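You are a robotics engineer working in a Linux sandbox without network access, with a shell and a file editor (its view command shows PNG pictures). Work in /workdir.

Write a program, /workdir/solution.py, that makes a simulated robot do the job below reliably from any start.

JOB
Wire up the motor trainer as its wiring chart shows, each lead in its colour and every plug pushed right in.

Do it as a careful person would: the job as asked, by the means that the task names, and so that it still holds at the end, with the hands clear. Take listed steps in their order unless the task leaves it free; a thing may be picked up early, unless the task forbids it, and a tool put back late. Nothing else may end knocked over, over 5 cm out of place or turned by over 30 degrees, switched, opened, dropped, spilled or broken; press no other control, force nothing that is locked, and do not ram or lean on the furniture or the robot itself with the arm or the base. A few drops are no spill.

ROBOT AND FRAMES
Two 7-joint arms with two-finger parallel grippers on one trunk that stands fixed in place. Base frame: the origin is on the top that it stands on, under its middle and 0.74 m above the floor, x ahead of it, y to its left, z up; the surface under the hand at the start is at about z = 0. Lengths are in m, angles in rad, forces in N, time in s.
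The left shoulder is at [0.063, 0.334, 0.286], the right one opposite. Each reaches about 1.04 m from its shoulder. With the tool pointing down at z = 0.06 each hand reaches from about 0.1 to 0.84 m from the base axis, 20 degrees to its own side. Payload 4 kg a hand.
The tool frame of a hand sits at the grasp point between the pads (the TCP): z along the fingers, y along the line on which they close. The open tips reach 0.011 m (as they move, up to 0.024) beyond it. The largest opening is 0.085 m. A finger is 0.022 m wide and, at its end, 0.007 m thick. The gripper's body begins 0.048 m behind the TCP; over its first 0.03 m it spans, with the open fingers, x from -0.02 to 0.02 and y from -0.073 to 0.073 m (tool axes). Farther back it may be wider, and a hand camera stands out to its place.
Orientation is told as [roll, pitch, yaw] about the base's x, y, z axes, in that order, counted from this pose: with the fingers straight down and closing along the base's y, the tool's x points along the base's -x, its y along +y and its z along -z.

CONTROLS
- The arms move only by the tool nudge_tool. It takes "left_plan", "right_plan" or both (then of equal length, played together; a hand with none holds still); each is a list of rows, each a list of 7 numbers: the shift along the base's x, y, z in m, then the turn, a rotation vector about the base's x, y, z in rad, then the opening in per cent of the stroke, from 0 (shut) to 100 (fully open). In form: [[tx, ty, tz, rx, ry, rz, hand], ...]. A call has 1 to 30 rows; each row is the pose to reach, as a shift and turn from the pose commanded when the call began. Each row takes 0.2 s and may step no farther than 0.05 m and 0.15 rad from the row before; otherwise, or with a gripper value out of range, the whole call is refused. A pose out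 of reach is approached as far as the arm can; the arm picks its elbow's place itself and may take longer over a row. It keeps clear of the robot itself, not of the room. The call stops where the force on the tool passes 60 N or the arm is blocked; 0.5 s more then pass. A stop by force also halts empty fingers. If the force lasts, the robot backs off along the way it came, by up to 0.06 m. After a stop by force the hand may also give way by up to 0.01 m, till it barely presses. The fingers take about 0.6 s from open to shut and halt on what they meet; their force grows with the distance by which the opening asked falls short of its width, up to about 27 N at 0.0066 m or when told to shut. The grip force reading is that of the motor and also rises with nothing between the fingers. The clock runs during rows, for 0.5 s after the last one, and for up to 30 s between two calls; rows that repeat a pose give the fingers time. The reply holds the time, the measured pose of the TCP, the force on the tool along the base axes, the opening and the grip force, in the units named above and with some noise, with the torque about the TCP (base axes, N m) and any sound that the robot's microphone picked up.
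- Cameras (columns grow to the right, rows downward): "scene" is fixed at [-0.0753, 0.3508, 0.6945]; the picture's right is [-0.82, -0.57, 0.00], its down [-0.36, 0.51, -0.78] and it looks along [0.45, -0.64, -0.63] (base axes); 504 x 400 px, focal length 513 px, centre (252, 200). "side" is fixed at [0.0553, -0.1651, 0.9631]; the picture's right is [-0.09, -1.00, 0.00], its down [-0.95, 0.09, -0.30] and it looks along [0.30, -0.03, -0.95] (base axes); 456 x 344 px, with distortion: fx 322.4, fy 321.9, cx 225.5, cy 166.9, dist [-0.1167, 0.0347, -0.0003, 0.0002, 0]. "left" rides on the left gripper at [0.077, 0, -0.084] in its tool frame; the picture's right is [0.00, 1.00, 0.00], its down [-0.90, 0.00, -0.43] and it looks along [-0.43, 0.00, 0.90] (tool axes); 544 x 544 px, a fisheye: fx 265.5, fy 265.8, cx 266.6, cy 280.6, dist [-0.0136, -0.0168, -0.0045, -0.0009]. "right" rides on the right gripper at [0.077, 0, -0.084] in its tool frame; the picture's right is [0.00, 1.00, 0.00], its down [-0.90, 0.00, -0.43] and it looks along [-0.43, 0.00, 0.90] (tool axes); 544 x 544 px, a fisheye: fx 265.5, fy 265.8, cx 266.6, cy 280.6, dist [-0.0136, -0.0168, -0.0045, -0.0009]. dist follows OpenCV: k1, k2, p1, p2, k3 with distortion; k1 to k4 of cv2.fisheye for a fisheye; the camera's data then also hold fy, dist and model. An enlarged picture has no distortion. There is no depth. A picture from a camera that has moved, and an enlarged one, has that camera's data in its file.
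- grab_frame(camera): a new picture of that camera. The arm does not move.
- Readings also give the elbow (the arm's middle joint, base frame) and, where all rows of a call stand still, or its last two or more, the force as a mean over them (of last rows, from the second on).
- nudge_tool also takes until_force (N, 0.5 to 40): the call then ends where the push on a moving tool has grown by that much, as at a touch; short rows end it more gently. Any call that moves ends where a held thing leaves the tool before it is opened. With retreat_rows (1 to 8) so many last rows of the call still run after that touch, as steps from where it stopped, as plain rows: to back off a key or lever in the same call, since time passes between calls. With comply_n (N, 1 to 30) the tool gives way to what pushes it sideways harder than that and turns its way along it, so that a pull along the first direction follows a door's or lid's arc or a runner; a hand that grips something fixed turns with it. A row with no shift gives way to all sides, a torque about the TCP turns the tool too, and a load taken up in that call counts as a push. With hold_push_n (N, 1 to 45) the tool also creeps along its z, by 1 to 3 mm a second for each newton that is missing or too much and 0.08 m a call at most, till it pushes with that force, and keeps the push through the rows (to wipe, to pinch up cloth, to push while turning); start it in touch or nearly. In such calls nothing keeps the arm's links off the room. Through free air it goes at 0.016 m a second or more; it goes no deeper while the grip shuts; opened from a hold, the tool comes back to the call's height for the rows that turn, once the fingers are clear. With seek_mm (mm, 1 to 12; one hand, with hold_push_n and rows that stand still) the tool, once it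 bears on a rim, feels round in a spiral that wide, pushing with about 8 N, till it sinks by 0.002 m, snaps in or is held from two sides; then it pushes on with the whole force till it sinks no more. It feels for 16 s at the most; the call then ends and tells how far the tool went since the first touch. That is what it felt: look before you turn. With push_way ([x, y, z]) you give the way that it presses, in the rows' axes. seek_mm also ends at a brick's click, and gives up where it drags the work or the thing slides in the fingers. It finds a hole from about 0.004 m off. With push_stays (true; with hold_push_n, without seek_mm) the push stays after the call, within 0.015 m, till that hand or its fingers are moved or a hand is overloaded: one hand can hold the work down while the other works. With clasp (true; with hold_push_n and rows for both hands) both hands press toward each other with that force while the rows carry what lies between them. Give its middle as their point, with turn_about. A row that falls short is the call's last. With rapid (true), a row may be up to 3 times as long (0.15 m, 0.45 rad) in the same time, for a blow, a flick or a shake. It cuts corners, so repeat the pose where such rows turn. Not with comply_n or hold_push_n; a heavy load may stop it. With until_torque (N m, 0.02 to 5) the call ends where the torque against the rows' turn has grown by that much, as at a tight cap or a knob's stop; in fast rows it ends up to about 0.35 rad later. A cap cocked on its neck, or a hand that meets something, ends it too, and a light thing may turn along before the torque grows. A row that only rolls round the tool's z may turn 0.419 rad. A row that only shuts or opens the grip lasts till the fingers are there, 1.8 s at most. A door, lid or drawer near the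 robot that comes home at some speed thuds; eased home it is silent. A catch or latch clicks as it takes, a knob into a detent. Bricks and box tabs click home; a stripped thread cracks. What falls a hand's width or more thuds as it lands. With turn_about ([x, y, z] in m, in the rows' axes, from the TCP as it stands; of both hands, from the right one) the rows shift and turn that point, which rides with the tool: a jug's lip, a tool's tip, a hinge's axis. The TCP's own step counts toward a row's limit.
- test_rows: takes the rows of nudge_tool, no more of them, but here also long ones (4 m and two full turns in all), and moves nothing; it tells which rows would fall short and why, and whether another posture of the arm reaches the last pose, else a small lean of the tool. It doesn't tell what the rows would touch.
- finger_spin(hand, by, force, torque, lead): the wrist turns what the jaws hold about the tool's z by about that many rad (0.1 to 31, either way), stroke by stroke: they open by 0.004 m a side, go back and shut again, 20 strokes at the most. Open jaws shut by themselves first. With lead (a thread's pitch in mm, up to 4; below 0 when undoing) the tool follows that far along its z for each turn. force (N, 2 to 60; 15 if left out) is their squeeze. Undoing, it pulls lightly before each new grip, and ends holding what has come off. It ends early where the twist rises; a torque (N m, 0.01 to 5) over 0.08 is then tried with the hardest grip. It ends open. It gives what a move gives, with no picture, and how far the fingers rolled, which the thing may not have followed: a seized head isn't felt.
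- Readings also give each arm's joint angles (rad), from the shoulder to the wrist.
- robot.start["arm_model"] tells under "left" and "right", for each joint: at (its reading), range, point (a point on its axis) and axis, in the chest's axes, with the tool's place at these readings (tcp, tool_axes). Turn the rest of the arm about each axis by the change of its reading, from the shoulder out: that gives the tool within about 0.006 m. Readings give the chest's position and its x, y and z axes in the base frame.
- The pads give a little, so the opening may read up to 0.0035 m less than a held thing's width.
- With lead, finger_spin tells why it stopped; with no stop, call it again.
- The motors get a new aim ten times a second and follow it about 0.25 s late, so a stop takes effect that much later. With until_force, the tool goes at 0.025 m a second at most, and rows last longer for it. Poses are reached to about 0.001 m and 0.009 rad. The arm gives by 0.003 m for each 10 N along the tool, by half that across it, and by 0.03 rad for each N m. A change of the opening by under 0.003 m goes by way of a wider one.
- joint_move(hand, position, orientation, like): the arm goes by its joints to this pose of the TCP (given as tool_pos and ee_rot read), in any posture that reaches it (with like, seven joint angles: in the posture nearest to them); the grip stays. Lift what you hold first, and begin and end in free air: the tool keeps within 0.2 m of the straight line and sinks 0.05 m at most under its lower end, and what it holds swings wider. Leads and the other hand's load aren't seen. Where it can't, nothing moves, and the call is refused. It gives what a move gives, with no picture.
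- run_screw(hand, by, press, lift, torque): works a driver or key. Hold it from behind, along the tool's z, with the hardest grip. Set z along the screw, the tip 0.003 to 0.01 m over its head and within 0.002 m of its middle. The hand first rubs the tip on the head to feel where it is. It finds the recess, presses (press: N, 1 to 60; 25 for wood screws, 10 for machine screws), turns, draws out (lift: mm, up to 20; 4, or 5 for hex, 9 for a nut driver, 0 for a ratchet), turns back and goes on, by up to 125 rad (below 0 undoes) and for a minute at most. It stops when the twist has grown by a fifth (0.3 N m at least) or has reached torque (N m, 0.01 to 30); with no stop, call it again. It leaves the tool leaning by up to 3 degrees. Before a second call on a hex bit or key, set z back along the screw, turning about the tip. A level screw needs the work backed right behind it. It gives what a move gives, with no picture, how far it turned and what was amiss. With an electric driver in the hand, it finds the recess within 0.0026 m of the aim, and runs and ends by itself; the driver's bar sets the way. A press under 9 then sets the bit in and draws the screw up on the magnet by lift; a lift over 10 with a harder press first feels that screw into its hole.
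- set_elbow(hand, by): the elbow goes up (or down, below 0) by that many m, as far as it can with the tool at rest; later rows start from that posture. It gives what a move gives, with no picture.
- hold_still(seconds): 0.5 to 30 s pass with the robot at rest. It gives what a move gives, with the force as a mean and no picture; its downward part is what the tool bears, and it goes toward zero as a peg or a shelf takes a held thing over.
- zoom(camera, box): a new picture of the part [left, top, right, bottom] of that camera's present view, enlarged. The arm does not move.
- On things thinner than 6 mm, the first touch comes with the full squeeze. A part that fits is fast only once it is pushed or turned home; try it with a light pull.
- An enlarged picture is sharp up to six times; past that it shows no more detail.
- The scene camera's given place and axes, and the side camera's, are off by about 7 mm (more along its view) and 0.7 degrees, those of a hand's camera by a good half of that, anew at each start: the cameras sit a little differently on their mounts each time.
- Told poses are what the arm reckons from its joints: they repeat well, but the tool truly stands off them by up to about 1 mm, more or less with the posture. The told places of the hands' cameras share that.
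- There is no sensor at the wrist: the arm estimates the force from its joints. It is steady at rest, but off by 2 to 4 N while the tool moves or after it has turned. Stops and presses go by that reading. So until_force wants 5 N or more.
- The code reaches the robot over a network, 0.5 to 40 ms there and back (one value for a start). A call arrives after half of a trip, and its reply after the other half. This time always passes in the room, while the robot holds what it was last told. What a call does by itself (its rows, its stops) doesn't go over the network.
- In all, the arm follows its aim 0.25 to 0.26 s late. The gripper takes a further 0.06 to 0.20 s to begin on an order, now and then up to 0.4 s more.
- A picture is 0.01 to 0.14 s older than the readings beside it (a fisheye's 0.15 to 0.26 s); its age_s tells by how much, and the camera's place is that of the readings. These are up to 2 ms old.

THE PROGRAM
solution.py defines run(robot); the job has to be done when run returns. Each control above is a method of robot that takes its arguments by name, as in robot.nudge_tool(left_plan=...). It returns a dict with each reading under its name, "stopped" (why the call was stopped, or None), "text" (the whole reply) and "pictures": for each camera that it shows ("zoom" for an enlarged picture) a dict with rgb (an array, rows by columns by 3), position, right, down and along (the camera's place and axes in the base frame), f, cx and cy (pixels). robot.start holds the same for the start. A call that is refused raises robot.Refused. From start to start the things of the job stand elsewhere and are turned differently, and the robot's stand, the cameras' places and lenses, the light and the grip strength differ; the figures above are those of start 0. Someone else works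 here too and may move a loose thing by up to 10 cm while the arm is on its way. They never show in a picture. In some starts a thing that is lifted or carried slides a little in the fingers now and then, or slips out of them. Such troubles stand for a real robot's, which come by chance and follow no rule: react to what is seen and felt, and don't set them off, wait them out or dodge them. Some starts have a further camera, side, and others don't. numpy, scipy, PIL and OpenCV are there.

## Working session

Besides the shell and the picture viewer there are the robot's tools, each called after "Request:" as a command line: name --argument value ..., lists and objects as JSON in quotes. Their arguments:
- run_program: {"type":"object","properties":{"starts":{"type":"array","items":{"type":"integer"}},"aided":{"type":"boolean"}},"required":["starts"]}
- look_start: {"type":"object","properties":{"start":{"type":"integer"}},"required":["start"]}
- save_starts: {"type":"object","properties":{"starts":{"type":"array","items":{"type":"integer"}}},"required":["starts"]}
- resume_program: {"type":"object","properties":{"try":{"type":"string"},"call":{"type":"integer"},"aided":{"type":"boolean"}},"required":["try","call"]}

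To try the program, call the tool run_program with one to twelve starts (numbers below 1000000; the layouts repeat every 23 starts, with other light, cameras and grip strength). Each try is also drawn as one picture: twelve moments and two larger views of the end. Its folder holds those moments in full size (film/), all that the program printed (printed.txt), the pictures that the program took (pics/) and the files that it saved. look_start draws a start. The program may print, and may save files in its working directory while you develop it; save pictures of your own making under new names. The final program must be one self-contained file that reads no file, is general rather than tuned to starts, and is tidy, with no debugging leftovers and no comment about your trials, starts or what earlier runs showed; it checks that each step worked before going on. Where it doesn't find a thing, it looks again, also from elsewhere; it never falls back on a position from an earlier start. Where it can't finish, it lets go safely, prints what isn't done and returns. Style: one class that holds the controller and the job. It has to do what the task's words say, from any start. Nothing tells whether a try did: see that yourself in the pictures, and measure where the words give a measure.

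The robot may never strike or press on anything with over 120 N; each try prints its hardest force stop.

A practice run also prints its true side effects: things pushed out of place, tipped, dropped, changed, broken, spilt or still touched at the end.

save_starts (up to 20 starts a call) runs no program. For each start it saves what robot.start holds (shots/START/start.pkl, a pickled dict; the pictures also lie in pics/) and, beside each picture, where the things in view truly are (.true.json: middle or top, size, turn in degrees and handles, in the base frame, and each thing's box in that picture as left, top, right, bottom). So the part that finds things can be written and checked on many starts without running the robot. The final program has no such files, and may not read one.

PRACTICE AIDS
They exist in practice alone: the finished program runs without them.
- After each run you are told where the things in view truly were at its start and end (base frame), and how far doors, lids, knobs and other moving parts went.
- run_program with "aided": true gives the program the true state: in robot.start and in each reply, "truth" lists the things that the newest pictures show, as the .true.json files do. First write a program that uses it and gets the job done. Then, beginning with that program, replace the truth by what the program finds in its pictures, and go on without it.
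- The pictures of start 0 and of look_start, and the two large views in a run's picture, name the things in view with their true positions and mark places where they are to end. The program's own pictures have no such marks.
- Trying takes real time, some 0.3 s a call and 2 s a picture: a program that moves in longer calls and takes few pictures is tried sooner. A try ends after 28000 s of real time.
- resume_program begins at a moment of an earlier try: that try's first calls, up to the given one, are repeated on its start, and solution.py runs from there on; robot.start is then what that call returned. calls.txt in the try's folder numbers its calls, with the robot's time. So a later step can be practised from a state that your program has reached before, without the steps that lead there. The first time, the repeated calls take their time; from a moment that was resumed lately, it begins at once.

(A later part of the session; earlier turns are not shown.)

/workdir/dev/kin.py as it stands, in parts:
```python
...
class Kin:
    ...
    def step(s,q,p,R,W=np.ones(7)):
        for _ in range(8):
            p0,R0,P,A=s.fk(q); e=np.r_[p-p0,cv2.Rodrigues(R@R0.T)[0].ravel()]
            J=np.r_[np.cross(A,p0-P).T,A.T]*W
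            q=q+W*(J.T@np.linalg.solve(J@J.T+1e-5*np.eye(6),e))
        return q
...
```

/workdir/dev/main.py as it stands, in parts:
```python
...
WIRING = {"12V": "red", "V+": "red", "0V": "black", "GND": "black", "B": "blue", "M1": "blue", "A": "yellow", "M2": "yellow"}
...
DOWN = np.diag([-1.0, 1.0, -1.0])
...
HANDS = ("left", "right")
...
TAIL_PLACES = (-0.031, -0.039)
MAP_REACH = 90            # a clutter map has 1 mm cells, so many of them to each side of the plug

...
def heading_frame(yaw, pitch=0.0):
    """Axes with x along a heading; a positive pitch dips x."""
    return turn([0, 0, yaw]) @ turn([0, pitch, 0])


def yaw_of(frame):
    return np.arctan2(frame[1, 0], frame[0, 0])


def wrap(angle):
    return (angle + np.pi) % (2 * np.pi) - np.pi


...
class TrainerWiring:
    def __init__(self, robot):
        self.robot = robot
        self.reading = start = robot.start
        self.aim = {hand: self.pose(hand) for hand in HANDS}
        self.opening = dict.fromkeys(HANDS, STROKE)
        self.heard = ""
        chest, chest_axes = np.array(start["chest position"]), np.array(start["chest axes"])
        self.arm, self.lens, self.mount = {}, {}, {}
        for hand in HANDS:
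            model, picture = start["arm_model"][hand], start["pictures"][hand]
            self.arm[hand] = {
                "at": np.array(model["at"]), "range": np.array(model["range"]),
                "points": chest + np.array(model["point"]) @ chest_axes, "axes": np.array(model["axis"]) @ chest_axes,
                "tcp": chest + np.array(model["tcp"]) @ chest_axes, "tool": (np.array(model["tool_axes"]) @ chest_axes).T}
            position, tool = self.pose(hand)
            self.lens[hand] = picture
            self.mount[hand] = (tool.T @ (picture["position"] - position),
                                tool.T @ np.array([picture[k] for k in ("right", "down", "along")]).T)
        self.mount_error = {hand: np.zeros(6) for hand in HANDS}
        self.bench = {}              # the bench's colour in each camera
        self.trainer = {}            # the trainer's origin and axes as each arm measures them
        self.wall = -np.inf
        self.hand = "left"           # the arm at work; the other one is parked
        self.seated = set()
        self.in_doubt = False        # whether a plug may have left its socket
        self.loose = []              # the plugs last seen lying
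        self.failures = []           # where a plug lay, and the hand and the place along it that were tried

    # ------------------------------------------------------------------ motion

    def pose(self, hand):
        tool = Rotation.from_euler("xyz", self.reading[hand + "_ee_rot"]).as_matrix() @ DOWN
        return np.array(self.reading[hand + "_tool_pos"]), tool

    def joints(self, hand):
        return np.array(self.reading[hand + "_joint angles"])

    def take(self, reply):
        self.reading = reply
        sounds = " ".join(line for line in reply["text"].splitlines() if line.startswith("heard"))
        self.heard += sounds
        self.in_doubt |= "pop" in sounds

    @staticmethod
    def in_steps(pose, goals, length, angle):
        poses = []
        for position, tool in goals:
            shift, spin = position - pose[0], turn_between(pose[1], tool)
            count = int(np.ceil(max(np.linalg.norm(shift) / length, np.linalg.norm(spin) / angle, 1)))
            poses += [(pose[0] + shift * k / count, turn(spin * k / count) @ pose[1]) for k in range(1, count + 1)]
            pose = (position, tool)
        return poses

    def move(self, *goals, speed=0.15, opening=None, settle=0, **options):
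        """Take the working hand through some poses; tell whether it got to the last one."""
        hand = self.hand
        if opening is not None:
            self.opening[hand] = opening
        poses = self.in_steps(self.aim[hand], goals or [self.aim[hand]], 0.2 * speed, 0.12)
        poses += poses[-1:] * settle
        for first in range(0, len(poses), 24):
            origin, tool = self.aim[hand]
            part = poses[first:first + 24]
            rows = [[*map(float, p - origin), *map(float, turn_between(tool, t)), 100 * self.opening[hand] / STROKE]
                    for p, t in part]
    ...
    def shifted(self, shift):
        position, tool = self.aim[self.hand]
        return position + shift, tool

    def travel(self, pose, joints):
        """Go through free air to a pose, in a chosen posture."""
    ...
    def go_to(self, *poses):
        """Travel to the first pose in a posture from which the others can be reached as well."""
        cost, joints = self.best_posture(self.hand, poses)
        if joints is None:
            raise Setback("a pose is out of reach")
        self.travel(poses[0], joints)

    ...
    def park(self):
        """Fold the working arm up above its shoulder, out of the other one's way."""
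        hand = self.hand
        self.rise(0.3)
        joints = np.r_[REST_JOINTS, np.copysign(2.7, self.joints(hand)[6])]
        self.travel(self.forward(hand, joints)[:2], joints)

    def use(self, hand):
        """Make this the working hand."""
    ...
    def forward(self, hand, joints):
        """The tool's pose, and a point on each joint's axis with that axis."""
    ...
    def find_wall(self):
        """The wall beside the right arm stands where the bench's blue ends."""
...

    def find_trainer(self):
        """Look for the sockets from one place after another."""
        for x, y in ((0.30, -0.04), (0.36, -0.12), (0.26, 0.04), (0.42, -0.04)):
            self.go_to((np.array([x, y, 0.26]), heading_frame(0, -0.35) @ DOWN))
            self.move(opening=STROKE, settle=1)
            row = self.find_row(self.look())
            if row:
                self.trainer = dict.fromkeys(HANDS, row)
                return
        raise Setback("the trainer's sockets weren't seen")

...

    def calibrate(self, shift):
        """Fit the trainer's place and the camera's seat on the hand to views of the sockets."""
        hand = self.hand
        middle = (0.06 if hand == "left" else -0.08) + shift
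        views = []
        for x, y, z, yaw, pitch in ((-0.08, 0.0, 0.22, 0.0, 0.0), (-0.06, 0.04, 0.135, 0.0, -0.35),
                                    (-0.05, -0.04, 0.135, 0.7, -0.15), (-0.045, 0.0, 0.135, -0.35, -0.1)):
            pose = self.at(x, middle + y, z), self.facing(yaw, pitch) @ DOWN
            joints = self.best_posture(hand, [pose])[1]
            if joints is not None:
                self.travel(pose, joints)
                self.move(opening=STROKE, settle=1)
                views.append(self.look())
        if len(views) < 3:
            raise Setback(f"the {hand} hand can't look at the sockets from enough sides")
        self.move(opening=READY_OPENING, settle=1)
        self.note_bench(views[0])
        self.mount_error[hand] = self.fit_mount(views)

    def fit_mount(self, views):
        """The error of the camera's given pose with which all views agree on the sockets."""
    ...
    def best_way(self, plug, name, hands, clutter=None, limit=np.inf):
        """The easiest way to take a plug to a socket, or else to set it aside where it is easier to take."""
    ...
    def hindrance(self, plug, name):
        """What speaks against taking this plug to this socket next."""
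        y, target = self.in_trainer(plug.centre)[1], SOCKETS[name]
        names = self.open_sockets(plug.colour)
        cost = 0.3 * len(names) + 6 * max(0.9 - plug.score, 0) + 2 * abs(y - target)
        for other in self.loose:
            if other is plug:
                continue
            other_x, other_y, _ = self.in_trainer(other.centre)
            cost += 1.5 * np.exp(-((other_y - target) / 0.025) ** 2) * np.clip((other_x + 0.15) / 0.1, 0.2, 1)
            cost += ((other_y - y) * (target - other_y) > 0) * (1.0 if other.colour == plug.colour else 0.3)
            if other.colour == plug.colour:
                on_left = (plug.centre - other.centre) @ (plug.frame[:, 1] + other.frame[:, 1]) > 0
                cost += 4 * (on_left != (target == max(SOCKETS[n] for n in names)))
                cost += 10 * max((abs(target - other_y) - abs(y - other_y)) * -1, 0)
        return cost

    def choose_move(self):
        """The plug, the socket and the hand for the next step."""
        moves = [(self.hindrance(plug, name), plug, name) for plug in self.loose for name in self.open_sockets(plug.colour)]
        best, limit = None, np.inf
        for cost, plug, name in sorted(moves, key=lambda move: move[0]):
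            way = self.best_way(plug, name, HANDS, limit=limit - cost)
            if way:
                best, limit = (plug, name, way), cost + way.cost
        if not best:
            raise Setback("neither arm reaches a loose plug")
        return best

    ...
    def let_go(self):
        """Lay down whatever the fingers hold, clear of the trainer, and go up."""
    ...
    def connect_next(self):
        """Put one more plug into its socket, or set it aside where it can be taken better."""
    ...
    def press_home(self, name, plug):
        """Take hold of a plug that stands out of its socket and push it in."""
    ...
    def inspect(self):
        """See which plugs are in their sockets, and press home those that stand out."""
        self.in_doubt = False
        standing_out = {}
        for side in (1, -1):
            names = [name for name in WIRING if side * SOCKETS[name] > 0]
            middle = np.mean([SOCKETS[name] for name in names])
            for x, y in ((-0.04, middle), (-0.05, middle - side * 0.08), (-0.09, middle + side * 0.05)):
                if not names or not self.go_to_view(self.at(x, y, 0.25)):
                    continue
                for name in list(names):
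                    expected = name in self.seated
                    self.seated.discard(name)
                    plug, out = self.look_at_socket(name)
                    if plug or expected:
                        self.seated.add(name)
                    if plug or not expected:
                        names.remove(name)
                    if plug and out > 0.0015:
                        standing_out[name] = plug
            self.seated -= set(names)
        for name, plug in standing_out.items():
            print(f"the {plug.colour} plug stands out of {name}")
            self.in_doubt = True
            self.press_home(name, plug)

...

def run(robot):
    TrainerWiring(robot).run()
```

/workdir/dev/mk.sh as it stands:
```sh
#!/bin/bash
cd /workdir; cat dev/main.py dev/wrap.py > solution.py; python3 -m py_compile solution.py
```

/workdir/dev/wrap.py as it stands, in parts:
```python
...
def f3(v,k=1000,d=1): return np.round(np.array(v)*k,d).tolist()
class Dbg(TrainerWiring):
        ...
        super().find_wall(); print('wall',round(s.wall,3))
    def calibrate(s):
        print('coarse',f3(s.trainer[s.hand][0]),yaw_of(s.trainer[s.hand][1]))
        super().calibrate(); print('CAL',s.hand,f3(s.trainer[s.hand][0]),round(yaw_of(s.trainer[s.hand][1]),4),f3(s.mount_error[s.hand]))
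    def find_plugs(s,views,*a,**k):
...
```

```bash
cd /workdir && python3 - <<'E'
s=open('dev/main.py').read()
s=s.replace('''                cost += 10 * max((abs(target - other_y) - abs(y - other_y)) * -1, 0)
''','''                cost += 10 * max(abs(y - other_y) - abs(target - other_y), 0)
''')
s=s.replace('''        self.travel(self.forward(hand, joints)[:2], joints)

    def use''','''        rest = self.forward(hand, joints)[:2]
        try:
            self.travel(rest, joints)
        except Setback:
            self.move(self.shifted((rest[0] - self.aim[hand][0]) / 2))
            self.travel(rest, joints)

    def use''')
s=s.replace('''    def find_trainer(self):
        """Look for the sockets from one place after another."""
        for x, y in ((0.30, -0.04), (0.36, -0.12), (0.26, 0.04), (0.42, -0.04)):
            self.go_to((np.array([x, y, 0.26]), heading_frame(0, -0.35) @ DOWN))
''','''    def find_trainer(self, shift):
        """Look for the sockets from one place after another."""
        self.use("left")
        for x, y in ((0.30, -0.04), (0.36, -0.12), (0.26, 0.04), (0.42, -0.04)):
            self.go_to((np.array([x, y + shift, 0.26]), heading_frame(0, -0.35) @ DOWN))
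''')
s=s.replace('''    def calibrate(self, shift):
        """Fit the trainer's place and the camera's seat on the hand to views of the sockets."""
        hand = self.hand
''','''    def calibrate(self, hand, shift):
        """Fit the trainer's place and the camera's seat on the hand to views of the sockets."""
        self.use(hand)
''')
s=s.replace('''        self.mount_error[hand] = self.fit_mount(views)
''','''        self.mount_error[hand] = self.fit_mount(views)
        self.ready.append(hand)
''')
s=s.replace('''        self.hand = "left"           # the arm at work; the other one is parked
''','''        self.hand = "right"          # the arm at work; the other one is parked
        self.ready = []              # the hands that are calibrated
''')
s=s.replace('''        self.failures = [] ''','''        self.presses = []            # the sockets whose plugs were pressed once more
        self.failures = [] ''')
s=s.replace("way = self.best_way(plug, name, HANDS, limit=limit - cost)","way = self.best_way(plug, name, self.ready, limit=limit - cost)")
old=s[s.index('        for name, plug in standing_out.items():'):s.index('def run(robot):')]
new='''        self.in_doubt = False
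        for name, plug in standing_out.items():
            print(f"the {plug.colour} plug stands out of {name}")
            if self.presses.count(name) < 2:
                self.presses.append(name)
                self.in_doubt = True
                self.press_home(name, plug)

    def attempt(self, step, *arguments):
        """Do a step; after a setback, let go safely."""
        try:
            step(*arguments)
        except Setback as setback:
            print(f"setback: {setback}")
            self.let_go()

    def prepare(self):
        """Find the wall and the trainer, and calibrate both hands on it."""
        self.find_wall()
        for shift in (0.0, 0.04, -0.04, 0.08):
            if not self.ready:
                self.attempt(self.find_trainer, shift)
            for hand in ("right", "left"):
                if self.trainer and hand not in self.ready:
                    self.attempt(self.calibrate, hand, shift)

    def next_step(self):
        if self.hand not in self.ready:
            self.use(self.ready[0])
        if self.in_doubt:
            self.inspect()
        else:
            self.connect_next()
            self.in_doubt |= len(self.seated) == len(WIRING)

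    def run(self):
        self.prepare()
        for _ in range(MOST_STEPS):
            if not self.ready or (len(self.seated) == len(WIRING) and not self.in_doubt):
                break
            self.attempt(self.next_step)
        self.attempt(self.park)
        missing = [f"{colour} plug in {name}" for name, colour in WIRING.items() if name not in self.seated]
        if missing or self.in_doubt:
            print("not done: " + ", ".join(missing or ["the last check of the plugs"]))
        else:
            print("all eight plugs are in")


'''
s=s.replace(old,new)
s=s.replace('''        self.in_doubt = False
        standing_out = {}
''','''        standing_out = {}
''')
s=s.replace('''MAP_REACH = 90 ''','''MOST_STEPS = 40
MAP_REACH = 90 ''')
open('dev/main.py','w').write(s)
w=open('dev/wrap.py').read()
w=w.replace('''    def calibrate(s):
        print('coarse',f3(s.trainer[s.hand][0]),yaw_of(s.trainer[s.hand][1]))
        super().calibrate();''','''    def calibrate(s,hand,shift):
        print('coarse',f3(s.trainer[hand][0]),yaw_of(s.trainer[hand][1]))
        super().calibrate(hand,shift);''')
open('dev/wrap.py','w').write(w)
E
bash dev/mk.sh
```

```text
(no output)
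```

Request:
run_program --starts '[0,2,7,8]' --aided true

```text
start 0: the program ran to its end; ended at 328 s after 238 calls; force stops 0; side effects: none; picture: runs/012_start0/film.png
truly, at the start (base frame, m): black lead middle [0.266, 0.006, 0.003]; black plug middle [0.357, 0.05, 0.006], turned -80.0 degrees; black plug middle [0.366, -0.004, 0.006], turned -80.0 degrees; red lead middle [0.251, -0.13, 0.004]; red plug middle [0.327, -0.063, 0.006], turned -64.0 degrees; red plug middle [0.35, -0.113, 0.006], turned -65.0 degrees; blue lead middle [0.286, -0.188, 0.004]; blue plug middle [0.386, -0.175, 0.006], turned -97.0 degrees; blue plug middle [0.378, -0.229, 0.006], turned -100.0 degrees; yellow lead middle [0.292, -0.409, 0.003]; yellow plug middle [0.367, -0.341, 0.006], turned -63.0 degrees; yellow plug middle [0.391, -0.389, 0.006], turned -63.0 degrees; blue upper arm middle [0.348, 0.267, 0.131], turned to 43.0 degrees (shut 30.0, open 120.0); training arm turntable middle [0.375, 0.234, 0.079], turned to 40.0 degrees (shut -60.0, open 60.0); green forearm middle [0.317, 0.304, 0.163], turned to -96.0 degrees (shut -105.0, open 20.0); wiring chart middle [0.647, -0.145, 0.133], turned -90.0 degrees
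truly, at the end (base frame, m): black lead middle [0.347, -0.069, 0.022]; black plug middle [0.432, -0.115, 0.036], turned -90.0 degrees; black plug middle [0.432, -0.025, 0.036], turned -90.0 degrees; red lead middle [0.353, -0.07, 0.024]; red plug middle [0.432, 0.01, 0.036], turned -90.0 degrees; red plug middle [0.432, -0.08, 0.036], turned -90.0 degrees; blue lead middle [0.351, -0.182, 0.02]; blue plug middle [0.432, -0.19, 0.036], turned -90.0 degrees; blue plug middle [0.432, -0.245, 0.036], turned -90.0 degrees; yellow lead middle [0.34, -0.217, 0.022]; yellow plug middle [0.432, -0.155, 0.036], turned -90.0 degrees; yellow plug middle [0.432, -0.28, 0.036], turned -90.0 degrees
truly, parts that move: blue upper arm turns from 30 (shut) to 120 (open) degrees: 43 at the start, 43 to 43 on the way, 43 at the end; training arm turntable turns from -60 (shut) to 60 (open) degrees: 40 at the start, 40 to 40 on the way, 40 at the end; green forearm turns from -105 (shut) to 20 (open) degrees: -96 at the start, -96 to -96 on the way, -96 at the end; orange claw turns from -80 (shut) to 80 (open) degrees: 45 at the start, 45 to 45 on the way, 45 at the end
 t=309.4 [0.4092, -0.2799, 0.0544] [0.003, -0.002, -0.004] F [-1.4, -3.0, 0.1] w 0.0127   
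   #221 nudge r t=312.0 [0.4267, -0.2801, 0.0546] [0.002, 0.002, -0.005] F [0.1, -0.3, 0.2] w 0.0123 {'until_force': 16}  ['heard: snap', "stopped in row 9 (right hand): the force on the tool changed by as much as was asked; the commanded pose now lies on the row's line, as far along as t"]
  depth 14.2
   #222 nudge r t=313.6 [0.4267, -0.28, 0.0546] [0.002, 0.004, 0.003] F [0.6, 0.0, 0.0] w 0.0203   
   #223 nudge r t=314.8 [0.4269, -0.2803, 0.1401] [0.002, 0.0, 0.006] F [1.6, -0.5, -1.5] w 0.0203   
the yellow plug snapped into M2
   #224 joint r t=317.3 [0.4687, -0.009, 0.1656] [0.004, 0.002, 0.597] F [1.5, -0.5, -1.5] w 0.0203  ('q', [1.176, 0.763, 0.932, 1.478, -0.634, 1.223, -2.702], [1.19, 0.77, 0.95, 1.48, -0.64, 1.22, -2.69]) 
   #225 nudge r t=318.2 [0.4688, -0.0095, 0.1653] [0.004, 0.003, 0.597] F [1.4, -0.3, -1.0] w 0.0203   
   #226 zoom
  socket 12V score 0.94 [0.5, 0.8, 0.3] err [1.3, 0.4, 0.5] yaw 0.7/0.0 pitch 0.0/-1 z [0.03, 0.042]
   #227 zoom
  socket V+ score 0.98 [0.6, 0.7, 0.2] err [1.3, 0.3, 0.4] yaw 0.0/0.0 pitch 0.1/-1 z [0.029, 0.042]
   #228 zoom
  socket 0V score 0.82 [0.6, 0.3, 0.3] err [1.3, -0.1, 0.5] yaw -0.8/0.0 pitch 0.3/0 z [0.028, 0.044]
   #229 zoom
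  socket GND score 0.94 [0.7, 0.6, -0.1] err [1.4, 0.2, 0.1] yaw -0.3/0.0 pitch -0.5/-1 z [0.029, 0.042]
   #230 joint r t=320.4 [0.4819, -0.2193, 0.1656] [0.002, 0.003, 0.002] F [1.2, 0.9, -1.4] w 0.0203  ('q', [0.96, 0.667, 1.124, 1.784, -0.665, 1.133, -2.754], [0.96, 0.66, 1.12, 1.78, -0.66, 1.13, -2.76]) 
   #231 nudge r t=321.4 [0.4819, -0.2175, 0.1657] [-0.002, -0.002, 0.002] F [0.4, 0.7, -1.6] w 0.0203   
   #232 zoom
  socket B score 0.90 [0.5, 0.9, 0.2] err [1.2, 0.5, 0.4] yaw 0.1/0.0 pitch 0.3/0 z [0.03, 0.042]
   #233 zoom
  socket M1 score 0.94 [0.1, 0.7, 0.1] err [0.7, 0.3, 0.4] yaw -0.8/0.0 pitch 0.3/-1 z [0.029, 0.043]
   #234 zoom
  socket A score 0.84 [0.4, 0.8, 0.3] err [1.1, 0.4, 0.5] yaw 0.2/0.0 pitch 0.1/1 z [0.03, 0.043]
   #235 zoom
  socket M2 score 0.67 [1.0, 0.3, 0.0] err [1.7, -0.1, 0.2] yaw -0.2/0.0 pitch -0.0/-1 z [0.029, 0.043]
   #236 nudge r t=324.0 [0.4818, -0.2175, 0.3007] [-0.002, -0.002, 0.002] F [1.9, 1.2, -0.7] w 0.0203   
   #237 joint r t=327.9 [0.5039, -0.2841, 0.7387] [-0.686, -0.932, 0.893] F [-0.2, 1.3, 0.6] w 0.0203  ('q', [0.077, -0.201, -0.016, 1.148, -0.007, 1.101, -2.698], [0.1, -0.2, 0.0, 1.15, 0.0, 1.1, -2.7]) 
all eight plugs are in

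start 2: the program ran to its end; ended at 365 s after 235 calls; force stops 0; side effects: none; picture: runs/012_start2/film.png
truly, at the start (base frame, m): black lead middle [0.138, 0.041, 0.003]; black plug middle [0.231, 0.08, 0.006], turned -83.0 degrees; black plug middle [0.237, 0.026, 0.006], turned -83.0 degrees; red lead middle [0.134, -0.112, 0.003]; red plug middle [0.222, -0.067, 0.006], turned -74.0 degrees; red plug middle [0.232, -0.1, 0.006], turned -71.0 degrees; blue lead middle [0.151, -0.182, 0.003]; blue plug middle [0.249, -0.167, 0.006], turned -94.0 degrees; blue plug middle [0.245, -0.217, 0.006], turned -98.0 degrees; yellow lead middle [0.195, -0.313, 0.003]; yellow plug middle [0.295, -0.315, 0.006], turned -107.0 degrees; yellow plug middle [0.28, -0.367, 0.006], turned -107.0 degrees; wiring chart middle [0.54, -0.02, 0.133], turned -89.0 degrees; training arm turntable middle [0.275, 0.234, 0.079], turned to 40.0 degrees (shut -60.0, open 60.0)
truly, at the end (base frame, m): black lead middle [0.237, -0.07, 0.021]; black plug middle [0.332, -0.025, 0.036], turned -90.0 degrees; black plug middle [0.332, -0.115, 0.036], turned -90.0 degrees; red lead middle [0.238, -0.035, 0.019]; red plug middle [0.332, 0.01, 0.036], turned -90.0 degrees; red plug middle [0.332, -0.08, 0.036], turned -90.0 degrees; blue lead middle [0.237, -0.218, 0.019]; blue plug middle [0.332, -0.19, 0.036], turned -90.0 degrees; blue plug middle [0.332, -0.245, 0.036], turned -90.0 degrees; yellow lead middle [0.24, -0.217, 0.023]; yellow plug middle [0.332, -0.155, 0.036], turned -90.0 degrees; yellow plug middle [0.332, -0.28, 0.036], turned -90.0 degrees
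truly, parts that move: training arm turntable turns from -60 (shut) to 60 (open) degrees: 40 at the start, 40 to 40 on the way, 40 at the end; blue upper arm turns from 30 (shut) to 120 (open) degrees: 43 at the start, 43 to 43 on the way, 43 at the end; green forearm turns from -105 (shut) to 20 (open) degrees: -96 at the start, -96 to -96 on the way, -96 at the end; orange claw turns from -80 (shut) to 80 (open) degrees: 45 at the start, 45 to 45 on the way, 45 at the end
-2.2, 0.3, 19.4] turn [-0.1, 0.9, -0.9]
   #217 nudge l t=346.2 [0.3053, -0.2796, 0.0556] [0.002, -0.166, -0.021] F [-0.1, -0.3, -2.8] w 0.0128   
   #218 nudge l t=348.5 [0.3229, -0.2801, 0.0561] [0.007, -0.153, -0.023] F [-6.9, 2.2, 3.3] w 0.0128 {'until_force': 16}  ['heard: snap']
  depth 14.5
   #219 nudge l t=349.2 [0.3228, -0.28, 0.0559] [0.002, -0.161, -0.021] F [-0.6, -0.7, 1.7] w 0.0128   
   #220 nudge l t=350.6 [0.3237, -0.2803, 0.0559] [-0.001, -0.167, -0.019] F [1.8, -2.1, 0.4] w 0.0204   
   #221 nudge l t=351.7 [0.3093, -0.2795, 0.1397] [-0.003, -0.167, -0.021] F [0.4, -0.7, -0.6] w 0.0204   
the yellow plug snapped into M2
   #222 joint l t=354.0 [0.3819, -0.0516, 0.1652] [0.0, 0.0, -0.002] F [0.7, -0.1, 3.0] w 0.0204  ('q', [0.805, 0.585, -0.099, 1.534, 0.065, 1.026, 2.222], [0.84, 0.58, -0.05, 1.53, 0.03, 1.03, 2.25]) 
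   #223 nudge l t=354.9 [0.382, -0.0519, 0.1649] [0.002, 0.0, -0.002] F [1.5, -0.6, 3.3] w 0.0204   
   #224 zoom
  socket 12V score 0.55 [0.9, 0.5, 0.2] err [0.6, 0.2, 0.5] yaw -0.1/0.0 pitch -0.1/-1 z [0.028, 0.043]
   #225 zoom
  socket V+ score 0.90 [0.3, 0.8, 0.2] err [-0.2, 0.5, 0.5] yaw -0.5/0.0 pitch 0.2/0 z [0.03, 0.042]
   #226 zoom
  socket 0V score 0.95 [0.9, 1.1, 0.3] err [0.5, 0.7, 0.6] yaw 0.1/0.0 pitch -0.2/-1 z [0.029, 0.043]
   #227 zoom
  socket GND score 0.95 [1.1, 0.6, -0.2] err [0.4, 0.3, 0.1] yaw -0.4/0.0 pitch -0.3/-1 z [0.029, 0.042]
   #228 joint l t=358.4 [0.3813, -0.2164, 0.1645] [0.003, 0.0, -0.002] F [1.4, -1.0, -0.8] w 0.0204  ('q', [0.995, 0.904, -0.11, 0.906, 0.091, 1.339, 2.059], [1.01, 0.9, -0.08, 0.91, 0.07, 1.34, 2.07]) 
   #229 nudge l t=359.4 [0.3811, -0.2172, 0.1648] [0.002, 0.0, -0.002] F [1.3, -1.2, -0.6] w 0.0204   
   #230 zoom
  socket B score 0.85 [1.7, 1.4, 0.1] err [0.8, 1.0, 0.5] yaw 0.4/0.0 pitch 0.0/0 z [0.029, 0.043]
   #231 zoom
  socket M1 score 0.90 [0.9, 0.6, -0.0] err [-0.0, 0.2, 0.3] yaw -0.2/0.0 pitch 0.2/0 z [0.03, 0.042]
   #232 zoom
  socket A score 0.80 [1.5, 0.9, 0.4] err [0.8, 0.6, 0.7] yaw 0.2/0.0 pitch 0.0/0 z [0.03, 0.042]
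   #233 zoom
  socket M2 score 0.63 [1.7, 0.3, -0.0] err [0.6, -0.1, 0.3] yaw -0.6/0.0 pitch -0.1/-1 z [0.028, 0.043]
   #234 nudge l t=362.0 [0.3811, -0.2172, 0.2997] [0.0, 0.0, -0.004] F [0.9, -1.1, -0.6] w 0.0204   
   #235 joint l t=365.4 [0.5034, 0.2845, 0.7381] [-0.686, -0.932, 0.691] F [2.9, -1.7, 1.9] w 0.0204  ('q', [0.145, -0.202, 0.03, 1.152, 0.014, 1.101, 2.695], [0.1, -0.2, 0.0, 1.15, 0.0, 1.1, 2.7]) 
all eight plugs are in

start 7: the program ran to its end; ended at 330 s after 240 calls; force stops 0; side effects: none; picture: runs/012_start7/film.png
truly, at the start (base frame, m): black lead middle [0.273, 0.004, 0.003]; black plug middle [0.37, 0.031, 0.006], turned -90.0 degrees; black plug middle [0.37, -0.023, 0.006], turned -90.0 degrees; red lead middle [0.245, -0.09, 0.003]; red plug middle [0.341, -0.058, 0.006], turned -87.0 degrees; red plug middle [0.344, -0.112, 0.006], turned -87.0 degrees; blue lead middle [0.275, -0.251, 0.003]; blue plug middle [0.341, -0.174, 0.006], turned -57.0 degrees; blue plug middle [0.37, -0.22, 0.006], turned -56.0 degrees; yellow lead middle [0.224, -0.256, 0.005]; yellow plug middle [0.321, -0.282, 0.006], turned -120.0 degrees; yellow plug middle [0.294, -0.326, 0.006], turned -119.0 degrees; wiring chart middle [0.647, -0.145, 0.133], turned -90.0 degrees; blue upper arm middle [0.348, 0.268, 0.131], turned to 43.0 degrees (shut 30.0, open 120.0); training arm turntable middle [0.375, 0.234, 0.079], turned to 40.0 degrees (shut -60.0, open 60.0); green forearm middle [0.317, 0.304, 0.163], turned to -96.0 degrees (shut -105.0, open 20.0)
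truly, at the end (base frame, m): black lead middle [0.338, -0.061, 0.02]; black plug middle [0.432, -0.025, 0.036], turned -90.0 degrees; black plug middle [0.432, -0.115, 0.036], turned -90.0 degrees; red lead middle [0.34, -0.048, 0.02]; red plug middle [0.432, 0.01, 0.036], turned -90.0 degrees; red plug middle [0.432, -0.08, 0.036], turned -90.0 degrees; blue lead middle [0.337, -0.217, 0.019]; blue plug middle [0.432, -0.19, 0.036], turned -90.0 degrees; blue plug middle [0.432, -0.245, 0.036], turned -90.0 degrees; yellow lead middle [0.34, -0.217, 0.022]; yellow plug middle [0.432, -0.155, 0.036], turned -90.0 degrees; yellow plug middle [0.432, -0.28, 0.036], turned -90.0 degrees
truly, parts that move: blue upper arm turns from 30 (shut) to 120 (open) degrees: 43 at the start, 43 to 43 on the way, 43 at the end; training arm turntable turns from -60 (shut) to 60 (open) degrees: 40 at the start, 40 to 40 on the way, 40 at the end; green forearm turns from -105 (shut) to 20 (open) degrees: -96 at the start, -96 to -96 on the way, -96 at the end; orange claw turns from -80 (shut) to 80 (open) degrees: 45 at the start, 45 to 45 on the way, 45 at the end
hand): the force on the tool changed by as much as was asked; the commanded pose now lies on the row's line, as far along as th"]
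   #223 nudge l t=312.3 [0.4209, -0.2807, 0.0553] [0.005, -0.15, -0.011] F [-16.3, 7.2, 4.8] w 0.0125 {'until_force': 24}  ['heard: snap']
  depth 13.5
   #224 nudge l t=313.2 [0.4206, -0.2805, 0.0549] [-0.003, -0.164, -0.007] F [-1.7, 0.6, -0.7] w 0.0125   
   #225 nudge l t=314.3 [0.4206, -0.2805, 0.0548] [-0.003, -0.164, -0.007] F [-1.4, -0.3, -1.1] w 0.0201   
   #226 nudge l t=315.5 [0.4068, -0.2806, 0.1401] [-0.003, -0.164, -0.007] F [-0.1, 1.0, 0.7] w 0.0201   
the yellow plug snapped into M2
   #227 joint l t=317.7 [0.4817, -0.0531, 0.1662] [-0.002, -0.004, -0.007] F [-0.4, 1.7, 0.6] w 0.0201  ('q', [0.522, 0.771, -0.422, 1.239, 0.314, 1.19, 2.196], [0.53, 0.77, -0.4, 1.23, 0.29, 1.19, 2.21]) 
   #228 nudge l t=318.6 [0.4816, -0.0534, 0.1657] [0.0, -0.004, -0.007] F [-0.9, 1.7, 0.5] w 0.0201   
   #229 zoom
  socket 12V score 0.54 [0.9, 0.3, 0.1] err [0.2, 0.0, 0.5] yaw 0.0/0.0 pitch -0.0/0 z [0.028, 0.043]
   #230 zoom
  socket V+ score 0.90 [0.4, 0.5, 0.2] err [-0.7, 0.3, 0.6] yaw -0.3/0.0 pitch 0.2/0 z [0.03, 0.042]
   #231 zoom
  socket 0V score 0.91 [1.0, 1.0, 0.2] err [0.2, 0.7, 0.6] yaw 0.1/0.0 pitch -0.1/-1 z [0.029, 0.042]
   #232 zoom
  socket GND score 0.94 [1.1, 0.4, -0.1] err [-0.1, 0.1, 0.3] yaw -0.6/0.0 pitch -0.2/-1 z [0.029, 0.042]
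   #233 joint l t=322.3 [0.4678, -0.1744, 0.1649] [0.002, 0.002, 0.597] F [-2.3, 2.1, -0.5] w 0.0201  ('q', [0.864, 0.946, -0.07, 0.812, 0.058, 1.388, 1.628], [0.87, 0.94, -0.04, 0.82, 0.04, 1.38, 1.64]) 
   #234 nudge l t=323.2 [0.4679, -0.1742, 0.1652] [0.002, 0.002, 0.597] F [-2.4, 2.0, -1.2] w 0.0201   
   #235 zoom
  socket B score 0.96 [0.4, 1.1, 0.3] err [-1.0, 0.9, 0.7] yaw -0.1/0.0 pitch 0.1/0 z [0.03, 0.042]
   #236 zoom
  socket M1 score 0.82 [0.5, 0.5, -0.0] err [-1.1, 0.3, 0.4] yaw -0.1/0.0 pitch 0.1/0 z [0.029, 0.043]
   #237 zoom
  socket A score 0.86 [0.3, 1.1, 0.4] err [-1.0, 0.8, 0.8] yaw 0.1/0.0 pitch -0.0/-1 z [0.029, 0.042]
   #238 zoom
  socket M2 score 0.86 [0.5, 0.6, 0.1] err [-1.2, 0.4, 0.5] yaw -0.5/0.0 pitch -0.1/-1 z [0.029, 0.043]
   #239 nudge l t=326.0 [0.4681, -0.1742, 0.3002] [0.002, 0.002, 0.597] F [-1.5, 1.4, -1.1] w 0.0201   
   #240 joint l t=329.7 [0.504, 0.2845, 0.7381] [-0.693, -0.929, 0.702] F [0.7, 4.1, 0.6] w 0.0201  ('q', [0.131, -0.202, 0.023, 1.152, 0.009, 1.1, 2.691], [0.1, -0.2, 0.0, 1.15, 0.0, 1.1, 2.7]) 
all eight plugs are in

start 8: the program ran to its end; ended at 356 s after 236 calls; force stops 0; side effects: none; picture: runs/012_start8/film.png
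truly, at the start (base frame, m): black lead middle [0.197, 0.179, 0.003]; black plug middle [0.293, 0.152, 0.006], turned -121.0 degrees; black plug middle [0.265, 0.105, 0.006], turned -121.0 degrees; red lead middle [0.169, -0.015, 0.003]; red plug middle [0.269, -0.018, 0.006], turned -107.0 degrees; red plug middle [0.253, -0.07, 0.006], turned -107.0 degrees; blue lead middle [0.164, -0.114, 0.003]; blue plug middle [0.265, -0.122, 0.006], turned -110.0 degrees; blue plug middle [0.246, -0.173, 0.006], turned -110.0 degrees; yellow lead middle [0.199, -0.344, 0.003]; yellow plug middle [0.274, -0.277, 0.006], turned -64.0 degrees; yellow plug middle [0.298, -0.326, 0.006], turned -64.0 degrees; wiring chart middle [0.54, -0.096, 0.133], turned -90.0 degrees
truly, at the end (base frame, m): black lead middle [0.238, -0.02, 0.02]; black plug middle [0.332, 0.025, 0.036], turned -90.0 degrees; black plug middle [0.332, -0.065, 0.036], turned -90.0 degrees; red lead middle [0.238, 0.015, 0.019]; red plug middle [0.332, 0.06, 0.036], turned -90.0 degrees; red plug middle [0.332, -0.03, 0.036], turned -90.0 degrees; blue lead middle [0.237, -0.168, 0.019]; blue plug middle [0.332, -0.14, 0.036], turned -90.0 degrees; blue plug middle [0.332, -0.195, 0.036], turned -90.0 degrees; yellow lead middle [0.24, -0.167, 0.023]; yellow plug middle [0.332, -0.105, 0.036], turned -90.0 degrees; yellow plug middle [0.332, -0.23, 0.036], turned -90.0 degrees
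truly, parts that move: training arm turntable turns from -60 (shut) to 60 (open) degrees: 40 at the start, 40 to 40 on the way, 40 at the end; blue upper arm turns from 30 (shut) to 120 (open) degrees: 43 at the start, 43 to 43 on the way, 43 at the end; green forearm turns from -105 (shut) to 20 (open) degrees: -96 at the start, -96 to -96 on the way, -96 at the end; orange claw turns from -80 (shut) to 80 (open) degrees: 45 at the start, 45 to 45 on the way, 45 at the end
as was asked; the commanded pose now lies on the row's line, as far along as th"]
   #220 nudge l t=341.6 [0.327, -0.2298, 0.0571] [0.0, 0.054, -0.01] F [0.5, 0.2, 0.6] w 0.0121 {'seek_mm': 4}  ['the left tool went since the first touch: [0.0074, 0.0, 0.0019]', 'heard: snap', 'stopped in row 3 (left hand): it sank and bears again, or is held from two sides; the commanded pose is now the measured one']
  depth 13.2
   #221 nudge l t=342.8 [0.327, -0.2298, 0.057] [0.0, 0.054, -0.01] F [1.0, -0.3, 0.3] w 0.0199   
   #222 nudge l t=343.9 [0.3317, -0.2294, 0.14] [0.0, 0.054, -0.01] F [0.7, 0.6, -0.1] w 0.0199   
the yellow plug snapped into M2
   #223 joint l t=346.4 [0.3812, -0.0013, 0.1657] [-0.002, 0.004, 0.004] F [0.9, -0.7, 0.8] w 0.0199  ('q', [0.824, 0.504, 0.042, 1.674, -0.03, 0.967, 2.368], [0.82, 0.5, 0.04, 1.67, -0.02, 0.96, 2.36]) 
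   #224 nudge l t=347.4 [0.3811, -0.0016, 0.1653] [0.0, 0.005, 0.004] F [0.7, -0.6, 0.7] w 0.0199   
   #225 zoom
  socket 12V score 0.87 [0.6, 0.5, 0.1] err [0.4, 1.0, 0.3] yaw 0.6/0.0 pitch -0.1/0 z [0.03, 0.042]
   #226 zoom
  socket V+ score 0.89 [1.3, -0.2, 0.2] err [1.5, 0.3, 0.3] yaw 0.1/0.0 pitch 0.1/-1 z [0.029, 0.042]
   #227 zoom
  socket 0V score 0.95 [1.3, 0.2, 0.0] err [1.2, 0.7, 0.2] yaw 0.6/0.0 pitch -0.1/-1 z [0.029, 0.042]
   #228 zoom
  socket GND score 0.94 [1.3, -0.1, 0.0] err [1.6, 0.4, 0.2] yaw -0.4/0.0 pitch -0.2/-1 z [0.029, 0.042]
   #229 joint l t=350.2 [0.3822, -0.1665, 0.1646] [0.005, -0.002, 0.004] F [2.5, -1.1, 1.9] w 0.0199  ('q', [1.0, 0.787, 0.009, 1.138, -0.002, 1.222, 2.145], [1.01, 0.78, 0.05, 1.14, -0.03, 1.22, 2.17]) 
   #230 nudge l t=351.1 [0.3817, -0.1668, 0.1648] [0.003, -0.002, 0.004] F [2.1, -0.9, 1.1] w 0.0199   
   #231 zoom
  socket B score 0.82 [0.8, 0.6, -0.0] err [1.5, 1.1, 0.1] yaw 0.7/0.0 pitch -0.0/-1 z [0.028, 0.043]
   #232 zoom
  socket M1 score 0.90 [0.0, -0.2, -0.0] err [1.0, 0.3, 0.2] yaw 0.2/0.0 pitch 0.2/0 z [0.03, 0.042]
   #233 zoom
  socket A score 0.86 [0.7, 0.2, 0.1] err [1.2, 0.8, 0.3] yaw 0.3/0.0 pitch -0.0/0 z [0.03, 0.042]
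   #234 zoom
  socket M2 score 0.92 [-0.2, -0.3, 0.2] err [0.9, 0.2, 0.4] yaw -0.2/0.0 pitch 0.3/1 z [0.03, 0.043]
   #235 nudge l t=353.4 [0.3822, -0.1665, 0.3] [0.003, -0.002, 0.002] F [1.1, -0.8, 0.3] w 0.0199   
   #236 joint l t=356.4 [0.504, 0.2841, 0.7378] [-0.688, -0.93, 0.698] F [-0.6, 0.2, -0.9] w 0.0199  ('q', [0.127, -0.201, 0.016, 1.152, 0.014, 1.1, 2.691], [0.1, -0.2, 0.0, 1.15, 0.0, 1.1, 2.7]) 
all eight plugs are in
```

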